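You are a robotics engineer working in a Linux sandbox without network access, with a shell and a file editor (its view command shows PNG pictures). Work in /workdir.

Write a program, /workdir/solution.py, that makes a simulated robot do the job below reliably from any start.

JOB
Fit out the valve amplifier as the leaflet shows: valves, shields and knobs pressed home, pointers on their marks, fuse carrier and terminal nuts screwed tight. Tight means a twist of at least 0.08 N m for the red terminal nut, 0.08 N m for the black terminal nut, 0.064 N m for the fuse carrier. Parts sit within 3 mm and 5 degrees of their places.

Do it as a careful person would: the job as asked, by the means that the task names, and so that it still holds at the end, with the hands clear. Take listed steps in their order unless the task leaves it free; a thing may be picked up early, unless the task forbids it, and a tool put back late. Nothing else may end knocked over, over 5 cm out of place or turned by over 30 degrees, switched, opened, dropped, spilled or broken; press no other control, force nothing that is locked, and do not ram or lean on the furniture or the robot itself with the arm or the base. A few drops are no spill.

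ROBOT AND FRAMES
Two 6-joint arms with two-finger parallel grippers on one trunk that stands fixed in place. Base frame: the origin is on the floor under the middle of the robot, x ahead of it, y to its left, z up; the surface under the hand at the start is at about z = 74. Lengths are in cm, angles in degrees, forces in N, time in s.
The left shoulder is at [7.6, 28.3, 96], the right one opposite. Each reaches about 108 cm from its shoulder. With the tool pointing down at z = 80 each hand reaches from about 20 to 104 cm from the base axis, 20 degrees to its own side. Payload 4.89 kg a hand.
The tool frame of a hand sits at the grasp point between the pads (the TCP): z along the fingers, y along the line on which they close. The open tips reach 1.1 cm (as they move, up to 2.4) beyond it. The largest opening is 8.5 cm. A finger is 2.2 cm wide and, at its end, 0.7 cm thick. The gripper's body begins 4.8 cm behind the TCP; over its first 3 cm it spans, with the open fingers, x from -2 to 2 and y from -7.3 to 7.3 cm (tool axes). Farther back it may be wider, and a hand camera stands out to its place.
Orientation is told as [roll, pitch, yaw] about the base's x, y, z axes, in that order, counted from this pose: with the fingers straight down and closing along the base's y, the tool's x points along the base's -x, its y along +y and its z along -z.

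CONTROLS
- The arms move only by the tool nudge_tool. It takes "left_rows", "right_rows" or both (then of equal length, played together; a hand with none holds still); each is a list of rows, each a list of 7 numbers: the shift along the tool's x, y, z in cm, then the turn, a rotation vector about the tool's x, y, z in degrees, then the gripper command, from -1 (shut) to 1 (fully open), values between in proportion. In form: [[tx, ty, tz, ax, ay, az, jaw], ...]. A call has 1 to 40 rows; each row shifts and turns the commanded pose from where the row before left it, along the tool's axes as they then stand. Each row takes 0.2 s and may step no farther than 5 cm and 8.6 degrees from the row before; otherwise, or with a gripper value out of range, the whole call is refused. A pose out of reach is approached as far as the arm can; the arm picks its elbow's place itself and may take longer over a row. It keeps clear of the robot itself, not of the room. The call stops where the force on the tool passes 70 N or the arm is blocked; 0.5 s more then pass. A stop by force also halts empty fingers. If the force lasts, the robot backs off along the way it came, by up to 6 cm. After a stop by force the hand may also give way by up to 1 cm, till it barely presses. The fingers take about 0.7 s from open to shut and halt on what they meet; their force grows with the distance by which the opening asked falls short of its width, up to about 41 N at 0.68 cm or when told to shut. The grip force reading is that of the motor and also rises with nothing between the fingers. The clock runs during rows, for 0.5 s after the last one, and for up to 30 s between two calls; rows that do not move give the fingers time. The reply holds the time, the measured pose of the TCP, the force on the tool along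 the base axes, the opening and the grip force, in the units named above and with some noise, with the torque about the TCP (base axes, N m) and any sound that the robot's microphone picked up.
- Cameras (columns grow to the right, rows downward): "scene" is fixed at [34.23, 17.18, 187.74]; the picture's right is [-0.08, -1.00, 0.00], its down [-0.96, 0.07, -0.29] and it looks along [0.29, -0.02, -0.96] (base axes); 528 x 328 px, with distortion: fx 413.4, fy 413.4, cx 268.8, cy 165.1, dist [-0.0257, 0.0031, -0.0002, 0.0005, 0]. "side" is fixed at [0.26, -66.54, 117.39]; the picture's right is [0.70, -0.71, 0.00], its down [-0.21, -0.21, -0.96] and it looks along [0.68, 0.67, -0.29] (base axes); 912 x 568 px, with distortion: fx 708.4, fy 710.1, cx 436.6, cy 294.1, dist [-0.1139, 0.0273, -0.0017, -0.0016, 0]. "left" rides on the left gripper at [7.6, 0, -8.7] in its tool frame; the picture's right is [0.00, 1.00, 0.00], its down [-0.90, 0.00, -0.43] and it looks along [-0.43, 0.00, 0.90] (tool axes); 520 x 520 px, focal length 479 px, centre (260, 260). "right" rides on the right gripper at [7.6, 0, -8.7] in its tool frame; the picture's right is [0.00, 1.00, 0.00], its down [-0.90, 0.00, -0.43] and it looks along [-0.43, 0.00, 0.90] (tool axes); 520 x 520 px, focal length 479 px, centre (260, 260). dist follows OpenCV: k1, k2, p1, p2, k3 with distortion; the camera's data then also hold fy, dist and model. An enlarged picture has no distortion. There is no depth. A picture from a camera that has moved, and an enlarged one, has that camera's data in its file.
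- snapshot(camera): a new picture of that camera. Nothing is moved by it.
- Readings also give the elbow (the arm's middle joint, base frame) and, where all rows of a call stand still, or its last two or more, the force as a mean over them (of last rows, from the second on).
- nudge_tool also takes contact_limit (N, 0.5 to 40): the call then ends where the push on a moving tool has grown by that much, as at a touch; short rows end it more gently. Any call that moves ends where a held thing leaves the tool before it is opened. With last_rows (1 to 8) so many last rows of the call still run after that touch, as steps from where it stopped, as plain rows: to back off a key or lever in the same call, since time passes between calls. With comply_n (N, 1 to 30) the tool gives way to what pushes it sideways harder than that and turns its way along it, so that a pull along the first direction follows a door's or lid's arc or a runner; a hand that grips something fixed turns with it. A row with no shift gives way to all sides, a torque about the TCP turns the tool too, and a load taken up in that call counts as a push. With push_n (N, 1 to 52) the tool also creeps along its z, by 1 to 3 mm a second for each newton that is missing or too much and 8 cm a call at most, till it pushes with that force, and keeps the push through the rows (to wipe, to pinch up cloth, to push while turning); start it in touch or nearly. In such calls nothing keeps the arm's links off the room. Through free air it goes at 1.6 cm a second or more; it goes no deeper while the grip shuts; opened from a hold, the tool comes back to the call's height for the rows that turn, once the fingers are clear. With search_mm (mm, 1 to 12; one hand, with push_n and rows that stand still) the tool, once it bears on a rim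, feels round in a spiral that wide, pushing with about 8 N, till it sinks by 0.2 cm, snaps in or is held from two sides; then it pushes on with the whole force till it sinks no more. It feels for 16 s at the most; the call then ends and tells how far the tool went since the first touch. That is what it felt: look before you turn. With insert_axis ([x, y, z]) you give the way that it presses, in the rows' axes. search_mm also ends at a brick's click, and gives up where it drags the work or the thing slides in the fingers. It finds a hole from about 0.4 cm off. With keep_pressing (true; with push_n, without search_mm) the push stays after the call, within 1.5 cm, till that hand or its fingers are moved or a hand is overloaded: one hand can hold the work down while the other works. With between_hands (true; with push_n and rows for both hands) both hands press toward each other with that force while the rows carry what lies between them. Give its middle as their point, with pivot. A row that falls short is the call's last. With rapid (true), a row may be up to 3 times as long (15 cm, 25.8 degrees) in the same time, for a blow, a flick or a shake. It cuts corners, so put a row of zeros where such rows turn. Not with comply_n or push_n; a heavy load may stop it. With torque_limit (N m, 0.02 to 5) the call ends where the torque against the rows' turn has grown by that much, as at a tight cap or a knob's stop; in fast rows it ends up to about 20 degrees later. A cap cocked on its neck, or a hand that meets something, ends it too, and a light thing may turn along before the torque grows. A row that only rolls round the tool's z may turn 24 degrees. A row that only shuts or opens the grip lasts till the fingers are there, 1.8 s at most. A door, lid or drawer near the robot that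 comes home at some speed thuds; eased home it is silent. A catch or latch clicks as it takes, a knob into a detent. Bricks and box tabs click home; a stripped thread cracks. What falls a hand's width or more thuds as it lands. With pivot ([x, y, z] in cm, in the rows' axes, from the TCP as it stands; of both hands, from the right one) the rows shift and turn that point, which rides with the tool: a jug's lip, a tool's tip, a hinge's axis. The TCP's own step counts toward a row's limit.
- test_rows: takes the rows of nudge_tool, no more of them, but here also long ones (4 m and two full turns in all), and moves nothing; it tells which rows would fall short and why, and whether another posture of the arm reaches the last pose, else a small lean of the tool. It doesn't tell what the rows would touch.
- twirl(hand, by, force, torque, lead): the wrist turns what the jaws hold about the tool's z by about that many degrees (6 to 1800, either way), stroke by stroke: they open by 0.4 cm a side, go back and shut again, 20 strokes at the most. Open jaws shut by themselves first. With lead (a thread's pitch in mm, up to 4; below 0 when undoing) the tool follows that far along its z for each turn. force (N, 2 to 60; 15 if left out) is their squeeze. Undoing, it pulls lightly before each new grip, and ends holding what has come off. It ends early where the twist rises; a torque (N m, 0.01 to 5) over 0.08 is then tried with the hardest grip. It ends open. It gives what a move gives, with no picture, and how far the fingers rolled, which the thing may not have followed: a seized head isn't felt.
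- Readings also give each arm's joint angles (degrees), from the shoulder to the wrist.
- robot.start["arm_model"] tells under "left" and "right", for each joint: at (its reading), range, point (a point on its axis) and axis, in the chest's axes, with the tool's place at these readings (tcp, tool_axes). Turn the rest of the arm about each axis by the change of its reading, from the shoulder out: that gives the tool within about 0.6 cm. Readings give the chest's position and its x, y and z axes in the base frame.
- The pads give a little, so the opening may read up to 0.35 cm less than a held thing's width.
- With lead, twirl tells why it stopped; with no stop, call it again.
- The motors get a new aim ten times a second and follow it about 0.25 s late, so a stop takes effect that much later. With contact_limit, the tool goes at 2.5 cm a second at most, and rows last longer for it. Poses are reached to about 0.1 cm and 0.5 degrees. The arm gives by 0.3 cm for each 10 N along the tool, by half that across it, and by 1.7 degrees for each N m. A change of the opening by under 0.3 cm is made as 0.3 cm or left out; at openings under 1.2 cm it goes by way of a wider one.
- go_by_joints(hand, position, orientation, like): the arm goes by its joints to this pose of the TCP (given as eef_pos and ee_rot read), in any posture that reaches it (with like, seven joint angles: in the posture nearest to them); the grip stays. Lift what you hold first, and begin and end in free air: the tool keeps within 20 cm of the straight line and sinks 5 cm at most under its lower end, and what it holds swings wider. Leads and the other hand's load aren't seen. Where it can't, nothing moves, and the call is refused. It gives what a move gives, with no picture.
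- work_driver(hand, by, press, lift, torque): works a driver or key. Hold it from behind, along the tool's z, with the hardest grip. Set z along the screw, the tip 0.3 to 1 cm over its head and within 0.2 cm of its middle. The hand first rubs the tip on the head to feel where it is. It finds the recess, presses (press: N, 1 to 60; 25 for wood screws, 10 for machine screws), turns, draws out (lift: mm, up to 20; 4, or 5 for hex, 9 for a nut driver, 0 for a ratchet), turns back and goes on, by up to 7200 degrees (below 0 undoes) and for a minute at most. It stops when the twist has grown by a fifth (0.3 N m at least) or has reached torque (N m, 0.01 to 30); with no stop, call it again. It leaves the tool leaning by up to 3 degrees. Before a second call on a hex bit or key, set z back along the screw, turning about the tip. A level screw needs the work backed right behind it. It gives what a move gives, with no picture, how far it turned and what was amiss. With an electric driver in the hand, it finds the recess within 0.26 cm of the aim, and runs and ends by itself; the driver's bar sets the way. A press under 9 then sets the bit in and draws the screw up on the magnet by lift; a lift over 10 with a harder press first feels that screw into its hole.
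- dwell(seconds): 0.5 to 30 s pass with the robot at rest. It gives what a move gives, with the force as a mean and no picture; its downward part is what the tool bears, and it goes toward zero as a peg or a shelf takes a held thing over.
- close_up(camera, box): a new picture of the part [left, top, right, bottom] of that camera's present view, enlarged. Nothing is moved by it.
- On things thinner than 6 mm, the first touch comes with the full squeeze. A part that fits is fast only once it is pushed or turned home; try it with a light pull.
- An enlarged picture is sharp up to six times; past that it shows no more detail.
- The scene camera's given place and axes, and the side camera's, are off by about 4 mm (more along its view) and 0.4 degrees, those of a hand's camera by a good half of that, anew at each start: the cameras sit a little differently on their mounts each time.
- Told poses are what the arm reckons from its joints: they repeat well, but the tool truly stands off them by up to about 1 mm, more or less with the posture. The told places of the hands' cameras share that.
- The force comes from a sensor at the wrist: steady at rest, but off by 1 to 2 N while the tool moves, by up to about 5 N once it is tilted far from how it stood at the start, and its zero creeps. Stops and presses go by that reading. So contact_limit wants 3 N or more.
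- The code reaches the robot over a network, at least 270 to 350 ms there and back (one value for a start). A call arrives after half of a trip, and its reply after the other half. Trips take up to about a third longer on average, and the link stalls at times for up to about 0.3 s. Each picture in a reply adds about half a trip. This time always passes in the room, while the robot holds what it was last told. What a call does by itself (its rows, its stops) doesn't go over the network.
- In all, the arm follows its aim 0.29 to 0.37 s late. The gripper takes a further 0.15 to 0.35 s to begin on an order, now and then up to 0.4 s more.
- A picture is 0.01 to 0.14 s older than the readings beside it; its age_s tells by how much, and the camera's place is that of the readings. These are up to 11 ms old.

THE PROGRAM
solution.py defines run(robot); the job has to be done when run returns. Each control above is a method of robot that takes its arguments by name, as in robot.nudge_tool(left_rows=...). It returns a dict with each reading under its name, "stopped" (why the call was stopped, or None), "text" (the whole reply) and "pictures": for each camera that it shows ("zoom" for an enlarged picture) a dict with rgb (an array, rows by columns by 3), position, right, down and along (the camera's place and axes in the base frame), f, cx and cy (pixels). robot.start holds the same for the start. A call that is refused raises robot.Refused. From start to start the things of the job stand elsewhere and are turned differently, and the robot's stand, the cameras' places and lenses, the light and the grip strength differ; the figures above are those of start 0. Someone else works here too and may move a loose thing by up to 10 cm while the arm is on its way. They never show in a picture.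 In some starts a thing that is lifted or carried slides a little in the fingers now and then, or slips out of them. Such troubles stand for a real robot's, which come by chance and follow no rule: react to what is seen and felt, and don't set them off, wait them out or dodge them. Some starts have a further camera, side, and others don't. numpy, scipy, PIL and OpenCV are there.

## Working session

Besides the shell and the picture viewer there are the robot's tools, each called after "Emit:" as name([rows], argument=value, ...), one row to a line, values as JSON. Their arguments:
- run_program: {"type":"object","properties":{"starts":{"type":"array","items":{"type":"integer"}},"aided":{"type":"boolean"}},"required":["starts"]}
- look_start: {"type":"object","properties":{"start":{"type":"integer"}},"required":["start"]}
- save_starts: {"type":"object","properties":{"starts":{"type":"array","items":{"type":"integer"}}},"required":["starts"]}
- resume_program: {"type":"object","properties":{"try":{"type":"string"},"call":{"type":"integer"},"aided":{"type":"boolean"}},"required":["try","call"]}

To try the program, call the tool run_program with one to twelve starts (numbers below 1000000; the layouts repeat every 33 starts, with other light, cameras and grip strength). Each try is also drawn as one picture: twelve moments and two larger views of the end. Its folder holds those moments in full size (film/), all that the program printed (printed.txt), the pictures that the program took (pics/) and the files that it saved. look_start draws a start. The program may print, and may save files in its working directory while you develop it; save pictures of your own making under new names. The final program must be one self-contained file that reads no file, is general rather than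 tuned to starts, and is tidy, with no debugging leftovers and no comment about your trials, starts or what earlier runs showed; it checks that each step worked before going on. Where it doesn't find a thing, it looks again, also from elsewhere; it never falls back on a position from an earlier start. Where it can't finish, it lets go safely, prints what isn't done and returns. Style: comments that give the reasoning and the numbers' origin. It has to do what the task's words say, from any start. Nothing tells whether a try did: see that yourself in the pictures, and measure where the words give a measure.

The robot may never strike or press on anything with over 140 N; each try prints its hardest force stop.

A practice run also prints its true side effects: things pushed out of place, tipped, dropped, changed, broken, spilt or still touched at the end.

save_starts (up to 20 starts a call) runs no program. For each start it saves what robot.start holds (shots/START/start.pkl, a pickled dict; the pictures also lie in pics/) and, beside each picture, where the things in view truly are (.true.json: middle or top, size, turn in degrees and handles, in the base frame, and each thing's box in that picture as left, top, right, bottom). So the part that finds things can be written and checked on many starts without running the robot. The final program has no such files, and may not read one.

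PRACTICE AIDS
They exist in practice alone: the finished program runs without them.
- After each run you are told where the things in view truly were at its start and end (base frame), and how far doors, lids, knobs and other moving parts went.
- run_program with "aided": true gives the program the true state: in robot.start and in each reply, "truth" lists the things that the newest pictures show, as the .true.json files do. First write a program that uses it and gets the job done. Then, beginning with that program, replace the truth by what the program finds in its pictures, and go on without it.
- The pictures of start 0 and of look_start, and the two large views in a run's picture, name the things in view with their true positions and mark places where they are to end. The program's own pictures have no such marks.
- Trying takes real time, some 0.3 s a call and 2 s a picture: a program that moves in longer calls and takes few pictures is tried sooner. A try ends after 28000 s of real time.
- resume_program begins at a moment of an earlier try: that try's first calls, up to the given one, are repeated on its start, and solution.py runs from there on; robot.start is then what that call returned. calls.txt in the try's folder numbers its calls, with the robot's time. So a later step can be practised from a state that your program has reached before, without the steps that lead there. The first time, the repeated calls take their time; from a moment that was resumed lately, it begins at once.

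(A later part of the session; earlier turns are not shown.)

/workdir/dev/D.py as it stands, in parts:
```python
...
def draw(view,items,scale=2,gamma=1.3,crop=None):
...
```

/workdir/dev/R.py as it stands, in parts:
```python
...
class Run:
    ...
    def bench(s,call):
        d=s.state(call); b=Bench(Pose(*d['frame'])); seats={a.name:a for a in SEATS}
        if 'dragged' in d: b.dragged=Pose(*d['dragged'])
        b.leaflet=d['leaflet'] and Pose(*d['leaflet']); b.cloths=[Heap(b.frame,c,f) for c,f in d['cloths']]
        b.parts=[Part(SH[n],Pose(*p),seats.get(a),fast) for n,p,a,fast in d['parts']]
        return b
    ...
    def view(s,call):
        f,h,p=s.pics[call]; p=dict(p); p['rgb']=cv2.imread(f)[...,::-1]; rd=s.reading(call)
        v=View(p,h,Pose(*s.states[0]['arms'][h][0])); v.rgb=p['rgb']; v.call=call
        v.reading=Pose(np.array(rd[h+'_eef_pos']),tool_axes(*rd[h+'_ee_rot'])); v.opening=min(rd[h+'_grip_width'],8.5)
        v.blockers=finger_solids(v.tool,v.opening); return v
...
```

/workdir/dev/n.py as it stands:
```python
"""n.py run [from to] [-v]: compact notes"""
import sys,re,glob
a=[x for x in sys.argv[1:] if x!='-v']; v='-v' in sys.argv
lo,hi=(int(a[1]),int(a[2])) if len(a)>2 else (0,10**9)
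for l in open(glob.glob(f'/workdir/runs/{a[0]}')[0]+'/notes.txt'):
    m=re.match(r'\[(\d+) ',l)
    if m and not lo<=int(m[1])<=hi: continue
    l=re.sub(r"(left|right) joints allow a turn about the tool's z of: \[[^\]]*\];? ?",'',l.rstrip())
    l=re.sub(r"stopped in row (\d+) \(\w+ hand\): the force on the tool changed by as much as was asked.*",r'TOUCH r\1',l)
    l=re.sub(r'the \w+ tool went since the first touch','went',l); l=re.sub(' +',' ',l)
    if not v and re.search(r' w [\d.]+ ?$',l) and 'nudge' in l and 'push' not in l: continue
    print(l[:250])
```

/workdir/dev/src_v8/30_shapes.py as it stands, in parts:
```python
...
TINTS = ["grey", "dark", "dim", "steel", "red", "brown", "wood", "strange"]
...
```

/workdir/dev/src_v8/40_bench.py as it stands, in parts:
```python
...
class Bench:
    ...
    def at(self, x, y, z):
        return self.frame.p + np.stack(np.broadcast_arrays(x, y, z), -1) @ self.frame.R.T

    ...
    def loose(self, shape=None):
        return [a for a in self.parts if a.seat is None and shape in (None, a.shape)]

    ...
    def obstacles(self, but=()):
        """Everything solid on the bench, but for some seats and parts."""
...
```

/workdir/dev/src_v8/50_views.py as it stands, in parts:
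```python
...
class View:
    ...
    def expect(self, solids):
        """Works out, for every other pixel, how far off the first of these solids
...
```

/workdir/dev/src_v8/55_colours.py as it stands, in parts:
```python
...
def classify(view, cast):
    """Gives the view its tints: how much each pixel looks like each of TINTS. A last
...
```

View /workdir/runs/028_start506/film.png

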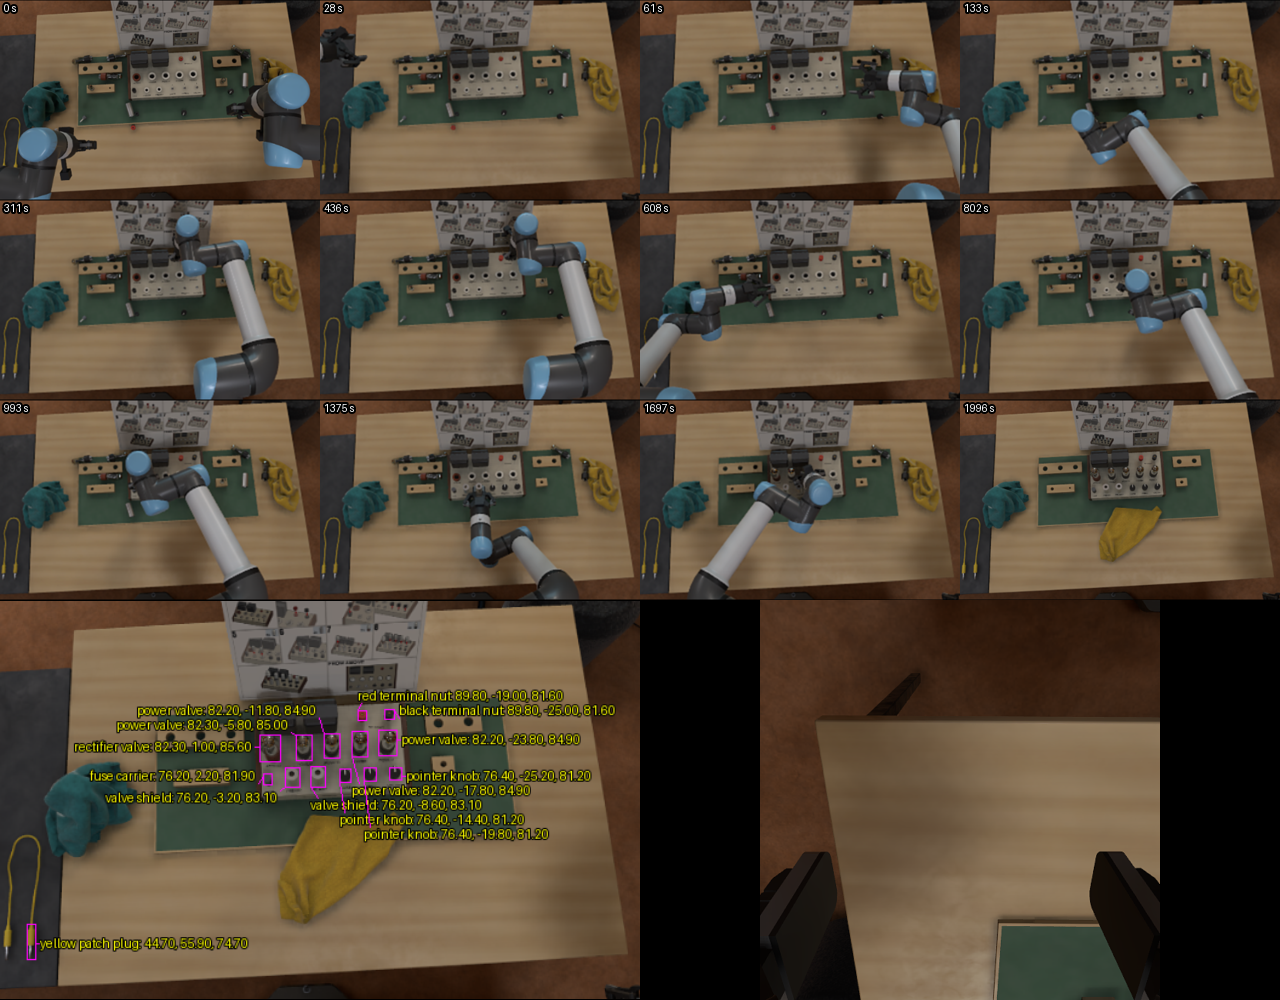

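```bash
cd /workdir; python dev/n.py 028_start502 1130 1600 2>&1 | cut -c1-200 | head -60; cat dev/log.py | head -140
```

```text
[1136 t3196] find_parts 13 of 14
[1136 t3196] TROUBLE the black terminal nut is nowhere to be seen
[1143 t3240] find_parts 0 of 1
[1180 t3312] find_parts 13 of 14
[1187 t3354] find_parts 0 of 1
[1224 t3431] find_parts 13 of 14
[1231 t3469] find_parts 0 of 1
[1268 t3549] find_parts 14 of 14
[1272 t3583] measured(2) 0.37 black terminal nut [ 98.43 -37.15 75.18] ax[-0.9 0.41 -0.15] moved 0.46 mark 0.50
[1274 t3587] measured(3) 0.28 black terminal nut [ 98.16 -37.25 75.04] ax[-0.99 -0.16 -0.05] moved 0.30 mark 0.50
[1276 t3591] measured(4) 0.28 black terminal nut [ 98.19 -37.44 74.87] ax[ 1. -0.05 -0.02] moved 0.33 mark 0.50
[1276 t3591] find_parts 1 of 1 black terminal nut [ 97.81 -40.32 74.95] ax[-1. 0.07 -0.04]
[1280 t3603] measured(2) 0.18 black terminal nut [ 97.88 -39.9 74.66] ax[0.96 0.22 0.17] moved 0.51 mark 0.50
[1280 t3603] find_parts 1 of 1 black terminal nut [ 87.2 -43.21 75.81] ax[-0.02 0.95 0.31]
[1280 t3603] TROUBLE the black terminal nut is nowhere to be seen
[1284 t3611] measured(2) 0.16 black terminal nut [ 87.1 -43.75 75.96] ax[-0.95 0.25 0.21] moved 0.56 mark 0.50
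[1284 t3611] find_parts 1 of 1 black terminal nut [ 98.42 -43.52 74.99] ax[ 0.97 -0.11 0.23]
[1288 t3618] measured(2) 0.18 black terminal nut [ 97.56 -43.78 75.13] ax[-0.77 0.59 0.25] moved 0.91 mark 0.50
[1288 t3618] find_parts 1 of 1 black terminal nut [ 98.92 -36.6 74.46] ax[ 0.98 -0.1 -0.2 ]
[1292 t3626] measured(2) 0.27 black terminal nut [ 98.52 -37.04 74.87] ax[ 0.92 -0.37 -0.15] moved 0.72 mark 0.50
[1294 t3629] measured(3) 0.22 black terminal nut [ 98.39 -36.89 74.53] ax[ 0. -0.14 0.99] moved 0.61 mark 0.50
[1294 t3629] find_parts 1 of 1 black terminal nut [ 97.33 -45.14 74.79] ax[ 0.16 -0.12 0.98]
[1298 t3637] measured(2) 0.23 black terminal nut [ 97.75 -44.39 74.89] ax[-0.11 0.17 0.98] moved 0.86 mark 0.50
[1298 t3637] find_parts 1 of 1 black terminal nut [ 97.97 -42.18 75.06] ax[0.5 0.8 0.33]
[1298 t3637] TROUBLE the black terminal nut is nowhere to be seen
[1302 t3646] measured(2) 0.33 black terminal nut [ 98.43 -41.94 74.94] ax[ 1. -0.09 -0.05] moved 0.53 mark 0.50
[1304 t3651] measured(3) 0.24 black terminal nut [ 98.18 -42.13 75.11] ax[0.16 0.85 0.5 ] moved 0.22 mark 0.50
[1304 t3651] find_parts 1 of 1 black terminal nut [ 98.88 -38.93 74.93] ax[ 0.99 -0.1 -0.03]
[1308 t3660] measured(2) 0.34 black terminal nut [ 98.72 -38.54 74.85] ax[-0.93 0.06 0.35] moved 0.42 mark 0.50
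[1310 t3663] measured(3) 0.29 black terminal nut [ 98.76 -38.67 74.99] ax[-0.92 0.13 0.37] moved 0.30 mark 0.50
[1312 t3670] measured(4) 0.27 black terminal nut [ 98.74 -38.8 74.95] ax[-0.93 0.09 0.37] moved 0.19 mark 0.50
[1312 t3670] find_parts 0 of 1
[1318 t3684] find_parts 0 of 1
[1356 t3771] find_parts 13 of 14
[1362 t3812] find_parts 0 of 1
[1400 t3900] find_parts 13 of 14
[1405 t3938] measured(2) 0.37 black terminal nut [59.75 30.07 74.92] ax[-0.97 0.25 0. ] moved 0.29 mark 0.50
[1407 t3942] measured(3) 0.35 black terminal nut [59.74 30.06 74.94] ax[ 0.93 -0.35 -0.08] moved 0.29 mark 0.50
[1409 t3947] measured(4) 0.32 black terminal nut [59.78 30.02 74.94] ax[-0.95 0.3 -0.07] moved 0.25 mark 0.50
[1409 t3947] find_parts 1 of 2 fuse carrier [58.77 30.25 74.89] ax[ 0.94 -0.33 0.01]
[1409 t3947] TROUBLE the black terminal nut is nowhere to be seen
[1416 t3965] find_parts 1 of 1 black terminal nut [ 81.81 -33.28 75.43] ax[-0. -0.12 0.99]
[1454 t4042] find_parts 14 of 14
[1459 t4082] measured(2) 0.16 black terminal nut [93.53 6.7 80.7 ] ax[ 0.82 0.56 -0.14] moved 1.11 mark 0.50
[1459 t4082] find_parts 0 of 1
[1466 t4103] find_parts 1 of 1 black terminal nut [ 82.26 -34.08 75.8 ] ax[-0.57 0.78 0.25]
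[1504 t4186] find_parts 14 of 14
[1509 t4225] measured(2) 0.14 black terminal nut [93.04 2.95 81.16] ax[-0.99 0. 0.14] moved 0.60 mark 0.50
[1509 t4225] find_parts 1 of 1 black terminal nut [91.47 -0.1 87.14] ax[ 0.11 -0.99 -0. ]
[1515 t4243] measured(2) 0.13 black terminal nut [91.34 0.4 87.15] ax[ 0.34 -0.78 -0.53] moved 0.52 mark 0.50
[1515 t4243] find_parts 1 of 1 black terminal nut [85.74 1.69 87.19] ax[ 1. -0.01 0.02]
[1520 t4263] measured(2) 0.13 black terminal nut [85.83 2.05 87.25] ax[-0.74 -0.65 0.15] moved 0.38 mark 0.50
[1520 t4263] find_parts 1 of 1 black terminal nut [72.49 -4.6 80.98] ax[0.86 0.51 0.01]
[1520 t4263] TROUBLE the black terminal nut is nowhere to be seen
[1525 t4279] measured(2) 0.11 black terminal nut [72.61 -4.5 80.73] ax[-0.92 -0.38 -0.09] moved 0.30 mark 0.50
[1525 t4279] find_parts 1 of 1 black terminal nut [83.45 3.79 81.22] ax[ 0.65 -0.76 -0.08]
[1530 t4297] measured(2) 0.13 black terminal nut [83.43 3.66 81.15] ax[ 0.26 -0.85 0.45] moved 0.15 mark 0.50
[1530 t4297] find_parts 1 of 1 black terminal nut [89.87 7.75 87.1 ] ax[ 0.98 -0.18 -0. ]
[1534 t4306] measured(2) 0.16 black terminal nut [90.34 7.5 87.36] ax[-0.95 -0. 0.31] moved 0.60 mark 0.50
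[1534 t4306] find_parts 1 of 1 black terminal nut [96.3 20.56 74.77] ax[-0.01 -0.16 0.99]
# ---- development only: log every call ----
import pickle as _pickle, time as _time, traceback as _tb
np.set_printoptions(precision=2, suppress=True, linewidth=200)
_LOG = []
_NOTES = open("notes.txt", "w")
_LINK = []
_SHAPES = {s.name: s for s in (POWER_VALVE, RECTIFIER, SMALL_VALVE, SHIELD, KNOB, RED_NUT, BLACK_NUT, FUSE_CARRIER)}
def _note(*a):
    t = _LINK[0].reading.get("t", 0) if _LINK else 0
    print(f"[{len(_LOG)} t{t:.0f}]", *a, file=_NOTES, flush=True)
_call = Link.call
def _logged(self, control, **arguments):
    _LINK[:] = [self]
    t0 = _time.time()
    reply = _call(self, control, **arguments)
    slim = {k: v for k, v in reply.items() if k != "pictures"}
    slim["pictures"] = {c: {k: v for k, v in p.items() if k != "rgb"} for c, p in reply.get("pictures", {}).items()}
    _LOG.append((control, arguments, slim, _time.time() - t0, _time.process_time()))
    h = arguments.get("hand") or next((h for h in HANDS if h + "_rows" in arguments), None)
    known = ("t:", "left_", "right_", "chest") + (() if reply.get("stopped") else ("stops so far",))
    extra = [r for r in reply["text"].splitlines() if not r.startswith(known) and "joints allow" not in r]
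    if h and (extra or len(arguments) > 1):
        _note("    .", control[:5], h[0], {k: v for k, v in arguments.items() if k in ("push_n", "by")} or "", np.array(reply[h + "_eef_pos"]),
              "F", np.array(reply[h + "_ft_force"]), "w", reply[h + "_grip_width"], "; ".join(extra)[:260])
    return reply
Link.call = _logged
def _save():
    _pickle.dump(_LOG, open("log.pkl", "wb"))
def _wrap(owner, name, say):
    old = owner[name] if isinstance(owner, dict) else getattr(owner, name)
    def new(*a, **k):
        r = old(*a, **k)
        s = say(r, *a, **k)
        if s: _note(s)
        return r
    if isinstance(owner, dict): owner[name] = new
    else: setattr(owner, name, new)
def _p(part): return f"{part.shape.name} {part.middle} ax{part.axis}"
def _slant(p):
    h = compose(inverse(p.put.tool), p.goal).R[:, 2]
    return "ends" if abs(h[1]) > .7 else round(float(np.degrees(np.arctan2(-h[0], -h[2]))))
def _plan(p): return p and f"{p.hand} slant {_slant(p)} lean {angle(p.pick.tool.R[:, 2], -UP):.0f} cost {p.cost:.1f} w {p.width}/{p.opening:.2f}"
def _inhand(r, held, views):
    r, e = r; d = compose(r.pose, inverse(held.pose))
    each = [round(support(part_edges(Part(r.shape, compose(views[0].tool, r.pose)), [v], 0.12)), 2) for v in views]
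    return f"  in_hand({len(views)}) foot {r.pose.p} d {r.pose.p - held.pose.p} turn {Rotation.from_matrix(d.R).as_rotvec(degrees=True).round(1)} edges {each}"
_G = globals()
_wrap(_G, "calibrate", lambda r, b, v: f"calibrate {r[1]:.2f} {b.frame.p} yaw {bearing(b.frame.R[:, 0]):.2f}")
_wrap(_G, "find_leaflet", lambda r, b, v: f"leaflet {r[1]:.2f} {b.local(r[0].p)}")
_wrap(_G, "find_parts", lambda r, b, v, w, *a: f"find_parts {len(r)} of {len(w)} " + ("; ".join(map(_p, r)) if len(w) < 5 else ""))
_wrap(_G, "measured", lambda r, b, p, v: f"  measured({len(v)}) {r[1]:.2f} {_p(r[0])} moved {length(r[0].middle - p.middle):.2f} mark {top_mark(r[0], v):.2f}")
_wrap(_G, "in_hand", _inhand)
_wrap(_G, "find_board", lambda r, v: f"board {r[1]:.2f}")
_wrap(_G, "seen_on_seat", lambda r, b, st, seat, v: f"  on_seat({len(v)}) {r[0].pose.p - b.home(st, seat).p} tilt {np.degrees(r[0].axis[:2]).round(1)} yaw {bearing(r[0].pose.R[:, 0]):.1f} edges {r[1]:.2f} bare {bareness(b, r[0], seat, v):.2f}")
_wrap(Scout, "side_views", lambda r, s, a, seat: "  side " + (f"{angle(r[0].camera.p - a.load().middle, compose(a.pose, CAMERA).p - a.load().middle):.0f} apart" if r else "NONE"))
_wrap(Bench, "drag_chassis", lambda r, b, by: f"DRAG {by.p} {bearing(by.R[:, 0]):.1f}")
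_wrap(Scout, "confirm", lambda r, s, p, v: "  confirm " + ("unseen" if r is p else f"{r.middle - p.middle} {angle(r.axis, p.axis):.1f} merit {merit(s.bench, r, [v], support(part_edges(r, [v], 0.12))):.2f}"))
_wrap(Planner, "next_move", lambda r, *a: f"  plan {_plan(r[0])} straight {r[1]}")
_wrap(Planner, "way_out", lambda r, s, p: "  way_out " + (f"{r.hand} {r.cost:.1f} by {r.by} rolls {r.rolls}" if r else "None"))
_wrap(Planner, "in_the_way", lambda r, s, p: "  in_the_way " + (_p(r) if r else "None"))
_wrap(Fitter, "straighten", lambda r, s, p, st: "STRAIGHTENED")
_wrap(Fitter, "turn_to_mark", lambda r, s, p: "TURNED")
_wrap(Arm, "take", lambda r, a, p: f"  take w {a.opening:.2f} off {p.middle[1]:.2f} {p.axis[1]:.2f}")
_init = Trouble.__init__
def _trouble(self, *a):
    _init(self, *a); _note("TROUBLE", *a)
Trouble.__init__ = _trouble
def _state(job):
    b = job.bench; P = lambda a: (a.p, a.R)
    return dict(frame=P(b.frame), dragged=P(b.dragged), leaflet=b.leaflet and P(b.leaflet), cloths=[(h.corner, h.field < 0) for h in b.cloths],
                parts=[(p.shape.name, P(p.pose), p.seat and p.seat.name, p.fast) for p in b.parts], casts=job.scout.casts,
                arms={h: (P(a.mount), a.asked_opening) for h, a in job.arms.items()}, left=len(job.to_do), call=len(_LOG),
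                random=RANDOM.bit_generator.state)
def _restore(job, d):
    b = job.bench; seats = {s.name: s for s in SEATS}
    b.frame, b.leaflet = Pose(*d["frame"]), d["leaflet"] and Pose(*d["leaflet"])
    b.dragged = Pose(*d.get('dragged', IDENTITY))
    b.cloths = [Heap(b.frame, c, f) for c, f in d["cloths"]]
    b.parts = [Part(_SHAPES[n], Pose(*p), seats.get(s), fast) for n, p, s, fast in d["parts"]]
    job.scout.casts = d["casts"]; job.to_do = job.to_do[len(job.to_do) - d["left"]:]
    for h, (m, o) in d["arms"].items(): job.arms[h].mount, job.arms[h].asked_opening = Pose(*m), o
    RANDOM.bit_generator.state = d["random"]
_STATES = []
_fit = Job.fit
def _fit_logged(self, step, seat):
    _STATES.append(_state(self)); _pickle.dump(_STATES, open("states.pkl", "wb")); _save()
    _note(f"== {len(_STATES) - 1} {step.shape.name} -> {seat.name}")
    if len(_STATES) > _G.get("_LIMIT", 99): raise Trouble("dev limit")
    try:
        return _fit(self, step, seat)
    except Trouble:
        if not _G.get("_SKIP"): raise
        _note("SKIPPED")
Job.fit = _fit_logged
if "_RESUME" in _G:
    import base64 as _b64, zlib as _z
    _d = _pickle.loads(_z.decompress(_b64.b64decode(_RESUME)))
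    def _work(self):
        _restore(self, _d)
        while self.to_do:
            self.fit(*self.to_do[0]); self.to_do.pop(0)
    Job.work = _work
_run = run
def run(robot):
    t0 = _time.time()
    try:
        _run(robot)
    except Exception:
        _note(_tb.format_exc()); print("CRASH", _tb.format_exc()[-300:])
    _note(f"end real {_time.time() - t0:.0f} cpu {_time.process_time():.0f}")
    _save()
```

```bash
cd /workdir; python dev/n.py 028_start506 506 545 -v 2>&1 | cut -c1-190; cat dev/v.py; cd dev; python v.py 028_start506 508,510,512,515,520,522,525,533 2>&1 | tail -3
```

```text
[506 t1813] on_seat(1) [-0. 0. -0.01] tilt [ 0.5 -0. ] yaw 0.0 edges 0.68 bare 0.23
[506 t1813] == 14 power valve -> power socket 4
[512 t1833] measured(2) 0.55 power valve [ 83.61 -58.02 75.52] ax[ 0.99 -0.15 -0.04] moved 0.34 mark 0.50
[512 t1833] plan None straight False
[512 t1833] way_out right 1.6 by [ 6.32 -0.99 0. ] rolls False
[514 t1852] confirm [ 0. -0.01 -0. ] 0.4 merit 0.50
[515 t1857] . nudge r [ 76.95 -56.87 76.98] F [ 0.4 -0.4 0.9] w 0.0
[516 t1862] . nudge r [ 83.27 -57.79 77.01] F [-1. 0.5 0.9] w 0.0
[522 t1874] measured(2) 0.55 power valve [ 89.3 -59.24 75.51] ax[ 0.97 -0.25 -0.03] moved 0.44 mark 0.50
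[522 t1874] plan right slant 90 lean 2 cost 0.6 w 2.9/4.00 straight False
[524 t1880] confirm [ 0.03 -0. -0. ] 1.3 merit 0.50
[525 t1886] . nudge r [ 92.03 -59.97 76.92] F [-0.8 -0.1 0.3] w 3.99
[526 t1887] take w 2.88 off 0.06 0.00
[530 t1904] . nudge r [52.19 1.14 77.68] F [-1. -0.3 0.6] w 2.88
[531 t1906] . nudge r [52.13 1.17 77.13] F [-0.2 0.4 1.5] w 2.88 TOUCH r8
[538 t1925] measured(2) 0.55 power valve [49.46 0.17 75.75] ax[ 0.93 0.37 -0.04] moved 0.13 mark 0.50
[538 t1925] plan right slant 30 lean 63 cost 0.9 w 2.9/4.00 straight True
[541 t1936] confirm [ 0.08 -0.05 0.01] 0.7 merit 0.54
[542 t1941] . nudge r [51.05 0.75 76.46] F [ 0.6 -3. 1.6] w 3.99
[543 t1942] take w 2.79 off 0.07 0.00
"""v.py run call[,call..] [x,y,z width]: the snapshots at these calls (optionally cropped round a point) -> view/a.png"""
from D import *
run=glob.glob('/workdir/runs/'+sys.argv[1])[0]; calls=list(map(int,sys.argv[2].split(',')))
log=pickle.load(open(run+'/log.pkl','rb')); files=sorted((f for f in glob.glob(run+'/pics/*.png') if '/000_' not in f),key=lambda f:int(os.path.basename(f).split('_')[0]))
idx={}; k=0
for i,(c,a,r,*_) in enumerate(log):
    for name,p in r['pictures'].items(): idx[i+1]=(files[k],name,p); k+=1
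ims=[]
for c in calls:
    c=max(i for i in idx if i<=c); f,h,p=idx[c]; p=dict(p); p['rgb']=cv2.imread(f)[...,::-1]; v=View(p,h); v.rgb=p['rgb']
    if len(sys.argv)>3:
        pt=place(v.tool,np.array([[0,0,2.5]]))[0] if sys.argv[3]=='tip' else np.array(list(map(float,sys.argv[3].split(','))))
        im=draw(v,[],crop=(pt,float(sys.argv[4])))
    else: im=draw(v,[],scale=0.8)
    cv2.putText(im,f'{c} {h}',(4,14),0,0.5,(0,255,255),1); ims.append(im)
n=min(3,len(ims)) if len(ims)!=4 else 2
while len(ims)%n: ims.append(0*ims[0])
cv2.imwrite('/workdir/view/'+os.environ.get('O','a')+'.png',np.vstack([np.hstack(ims[i:i+n]) for i in range(0,len(ims),n)]))
```

View /workdir/view/a.png

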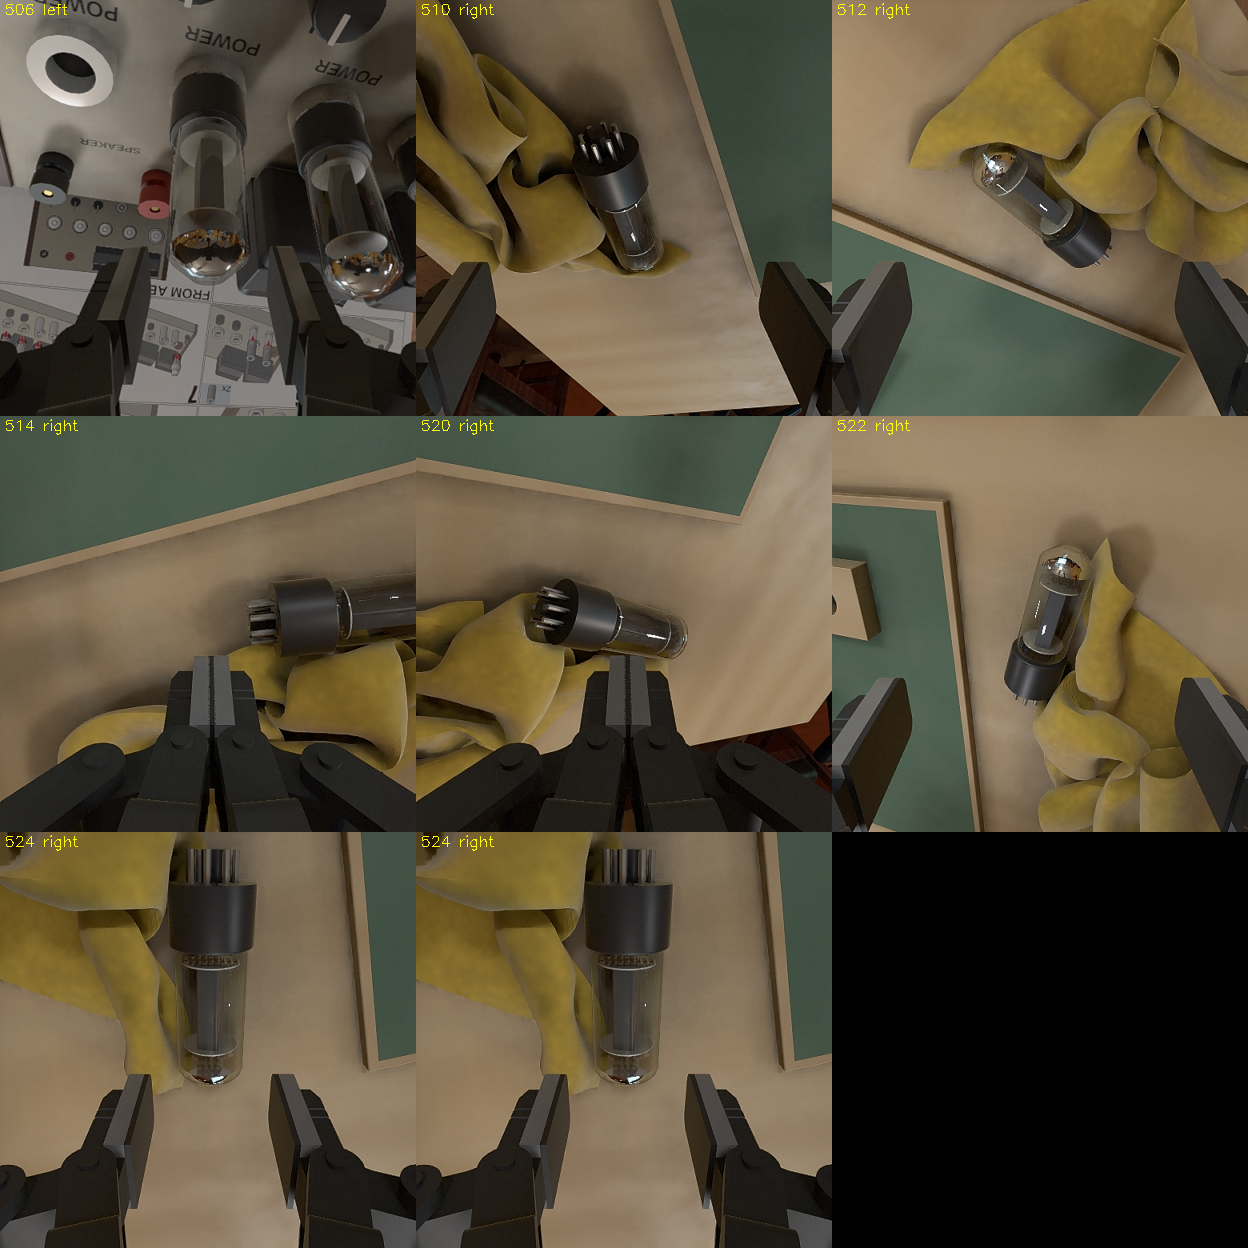

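```bash
cd /workdir; cat src/60_finding.py | sed -n '/def find_cloths/,$p'; cat dev/D.py
```

```text
def find_cloths(bench, views):
    """Heaps of whatever else lies on the table: the space that has a strange colour
    in all views, and slopes no more steeply than a crumpled cloth does."""
    ranges = [np.arange(*TABLE[0]), np.arange(*TABLE[1]), np.arange(0.5, 18)]
    cells = grid(*ranges).reshape(*map(len, ranges), 3)
    low = tints_at(views, bench.at(*np.moveaxis(cells[:, :, 1], -1, 0)))[..., TINTS.index("strange")]
    patches, count = ndimage.label(ndimage.binary_opening(low > 0.5, np.ones((2, 2))))
    heaps = []
    for k in range(1, count + 1):
        patch = ndimage.binary_fill_holes(patches == k)
        if patch.sum() > 20:
            filled = patch[..., None] & (ranges[2] < 1.5 + 1.6 * ndimage.distance_transform_edt(patch)[..., None])
            tints = tints_at(views, bench.at(*cells[filled].T))
            filled[filled] = (tints[:, TINTS.index("strange")] > 0.5) | (tints[:, -1] < 0.5)
            near = ndimage.find_objects(ndimage.binary_dilation(patch, iterations=8).astype(int))[0]
            heaps.append(Heap(bench.frame, cells[near][0, 0, 0], filled[near]))
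    return heaps
from S import *
import pickle, time, os
from truth import things, chassis
from mont import mont
def survey(run):
    """views of a logged run, with the told tool pose and opening"""
    log=pickle.load(open(run+'/log.pkl','rb')); files=sorted(f for f in glob.glob(run+'/pics/*.png') if '/000_' not in f)
    out=[]; rd=None; k=0; note=None
    for c,a,r,*_ in log:
        if c=='note': note=a; continue
        if 'left_eef_pos' in r and c not in('snapshot','close_up'): rd=r
        for name,p in r['pictures'].items():
            p=dict(p); p['rgb']=cv2.imread(files[k])[...,::-1]; h=a['camera']
            if h in HANDS:
                tool=Pose(np.array(rd[h+'_eef_pos']),tool_axes(*rd[h+'_ee_rot'])); o=min(rd[h+'_grip_width'],8.5)
                v=View(p,h); v.blockers=finger_solids(v.tool,o); v.opening=o; v.reply=r; v.before=rd
            else: v=View(p,h)
            v.note=note; v.rgb=p['rgb']; v.file=files[k]; out.append(v); k+=1
    return out
def startno(run): return int(run.split('start')[-1])
def start_scene(s):
    st=pickle.load(open(f'/workdir/shots/{s%33}/start.pkl','rb')); return View(st['pictures']['scene'],'scene')
def draw(view,items,scale=2,gamma=1.3,crop=None):
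    im=cv2.resize((255*(view.rgb[...,::-1]/255.)**(1/gamma)).astype(np.uint8),None,fx=scale,fy=scale,interpolation=cv2.INTER_CUBIC)
    for pts,col in items:
        for u,v in (view.project(pts.reshape(-1,3))[0]+0.5)*scale-0.5:
            if abs(u)<1e4 and abs(v)<1e4: cv2.circle(im,(int(u*16),int(v*16)),12,col,-1,cv2.LINE_AA,4)
    if crop is not None:
        c,w=crop; (u,v),d=view.project(c); h=w/2*view.f/d*scale
        M=np.array([[200/h,0,200-(u+.5)*scale*200/h],[0,200/h,200-(v+.5)*scale*200/h]]); im=cv2.warpAffine(im,M,(400,400),flags=cv2.INTER_AREA)
    return im
```

```bash
cd /workdir/dev; cat S.py R.py lost.py | head -90; sed -n '1,200p' ../src/65_parts.py | grep -n "def \|^[A-Z_, ]* = " 
```

```text
"""from S import *  -> everything of the present sources."""
import sys,glob
sys.path.insert(0,'/workdir/dev')
for _f in sorted(glob.glob('/workdir/src/*.py')):
    exec(compile(open(_f).read(),_f,'exec'),globals())
np.set_printoptions(precision=2,suppress=True,linewidth=200)
"""helpers to rebuild what the program knew in a logged run"""
from D import *
SH={s.name:s for s in (POWER_VALVE,RECTIFIER,SMALL_VALVE,SHIELD,KNOB,RED_NUT,BLACK_NUT,FUSE_CARRIER)}
class Run:
    def __init__(s,name):
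        s.dir=glob.glob('/workdir/runs/'+name)[0]; s.log=pickle.load(open(s.dir+'/log.pkl','rb')); s.states=pickle.load(open(s.dir+'/states.pkl','rb'))
        files=sorted((f for f in glob.glob(s.dir+'/pics/*.png') if '/000_' not in f),key=lambda f:int(os.path.basename(f).split('_')[0]))
        s.pics={}; k=0
        for i,(c,a,r,*_) in enumerate(s.log):
            for n,p in r['pictures'].items(): s.pics[i+1]=(files[k],a.get('camera',n),p); k+=1
        s.notes=open(s.dir+'/notes.txt').read().splitlines()
    def state(s,call): return max((d for d in s.states if d['call']<=call),key=lambda d:d['call'],default=s.states[0])
    def bench(s,call):
        d=s.state(call); b=Bench(Pose(*d['frame'])); seats={a.name:a for a in SEATS}
        if 'dragged' in d: b.dragged=Pose(*d['dragged'])
        b.leaflet=d['leaflet'] and Pose(*d['leaflet']); b.cloths=[Heap(b.frame,c,f) for c,f in d['cloths']]
        b.parts=[Part(SH[n],Pose(*p),seats.get(a),fast) for n,p,a,fast in d['parts']]
        return b
    def reading(s,call):
        for i in range(call-1,-1,-1):
            if 'left_eef_pos' in s.log[i][2]: return s.log[i][2]
    def view(s,call):
        f,h,p=s.pics[call]; p=dict(p); p['rgb']=cv2.imread(f)[...,::-1]; rd=s.reading(call)
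        v=View(p,h,Pose(*s.states[0]['arms'][h][0])); v.rgb=p['rgb']; v.call=call
        v.reading=Pose(np.array(rd[h+'_eef_pos']),tool_axes(*rd[h+'_ee_rot'])); v.opening=min(rd[h+'_grip_width'],8.5)
        v.blockers=finger_solids(v.tool,v.opening); return v
    def calls(s,word):
        import re
        return [(int(re.match(r'\[(\d+)',l)[1]),l) for l in s.notes if word in l and l.startswith('[')]
"""lost.py [SRC]: the local search after every slip or forced drop in the aided runs, against the truth"""
import sys,glob,re,time
import S
if len(sys.argv)>1 and sys.argv[1]!='-':
    for f in sorted(glob.glob(sys.argv[1]+'/*.py')): exec(compile(open(f).read(),f,'exec'),S.__dict__)
from R import *
NAMES={'small valve':SMALL_VALVE}
good=tot=0
for d in sorted(glob.glob('/workdir/runs/'+(sys.argv[2] if len(sys.argv)>2 else '027')+'*')):
    r=Run(os.path.basename(d))
    for c,l in r.calls('has slipped out'):
        shape=SH[re.search('TROUBLE the (.*) has slipped',l)[1]]
        nxt=[(k,x) for k,x in r.calls('find_parts') if k>c][:1]
        if not nxt or nxt[0][0]>c+12: continue
        calls=[k for k in r.pics if c<k<=nxt[0][0]][-3:]
        b=r.bench(c); h=r.pics[calls[0]][1]
        T={}
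        for k in calls:
            for t in r.log[k-1][2].get('truth',[]):
                if t['name']==shape.name: T[tuple(np.round(t['centre'],0))]=np.array(t['centre'])
        known=[p.middle for p in b.parts if p.shape is shape]
        new=[m for m in T.values() if min(length(m-a) for a in known)>1.2]
        hand='left' if 'left_rows' in r.log[c-1][1] else 'right'
        around=np.array(r.log[c-1][2][hand+'_eef_pos']); around[2]=77
        step=next(s for s in STEPS if s.shape is shape); onward=step.seats[-1].y-step.seats[0].y
        b.parts.remove(min(b.loose(shape),key=lambda p:onward*b.local(p.middle)[1]))
        views=[r.view(k) for k in calls]
        for v in views: v.expect(b.obstacles(but=b.loose())); classify(v,r.states[0]['casts'][v.source])
        t=time.time(); f=find_parts(b,views,[shape],around,20); t=time.time()-t
        err=min((length(f[0].middle-m) for m in new),default=-1) if f else None
        m=f and merit(b,f[0],views,support(part_edges(f[0],views,.12)))
        ok=err is not None and 0<=err<0.6; good+=ok; tot+=1
        if not ok or m<0.45: print(d[-8:],c,shape.name,'true',[b.local(a).round(1).tolist() for a in new],'found',f and (b.local(f[0].middle).round(1).tolist(),f[0].axis.round(2).tolist(),round(float(m),2)),'OK' if ok else 'MISS','%.0fs'%t)
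print(good,'of',tot)
5:LEAST_MERIT, CLOSE_MERIT, SURE_MERIT = 0.25, 0.33, 0.45
8:def part_edges(part, views, reach):
18:def fitted(part, views, leeway, axes=np.eye(3), reaches=(0.4, 0.3, 0.2, 0.12), pivot=0.5):
33:def poses_of(shape, guesses):
39:def float_height(bench, shape, poses):
49:def likeness(bench, shape, poses, views):
56:def outline_score(shape, poses, views, width):
67:def thinned(points, spacing):
76:def spots(bench, views, around=None, radius=np.inf):
90:def resting_guesses(bench, shape, places):
98:def nearest_views(views, point, count):
104:def best_fit(bench, shape, guesses, views):
107:    def score(rows):
123:def candidates(bench, shape, views, places, count):
145:def in_racks(bench, shape, views):
157:def merit(bench, part, views, edges):
162:def overlap(part, solids):
167:def find_parts(bench, views, wanted, around=None, radius=np.inf):
191:def top_views(part, views):
196:def read_pointer(knob, views):
```

```bash
cd /workdir/dev; cat > cl4.py <<'EOF'
from R import *
r=Run('028_start506'); b=r.bench(510)
print([ (h.corner,h.field.shape) for h in b.cloths])
ims=[]
for c in (510,512,520,522,524):
    v=r.view(c); v.expect(b.obstacles(but=b.loose())); classify(v,r.states[0]['casts'][v.source])
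    items=[]
    for h in b.cloths:
        cells=np.argwhere(h.field<0)+h.corner
        pts=b.at(*cells.T)
        items+= [(pts[cells[:,2]<1],(0,0,255)),(pts[(cells[:,2]>1)&(cells[:,2]<2)],(255,0,0))]
    im=draw(v,items,scale=0.8)
    t=cv2.resize((255*v.tints[...,TINTS.index('strange')]).astype(np.uint8),im.shape[1::-1])
    ims.append(np.vstack([im,cv2.cvtColor(t,cv2.COLOR_GRAY2BGR)]))
cv2.imwrite('/workdir/view/a.png',np.hstack(ims[1:]))
EOF
python cl4.py
```

```text
[(array([-28. ,  37.5,   0.5]), (37, 24, 18)), (array([-26. , -61.5,   0.5]), (41, 23, 18))]
```

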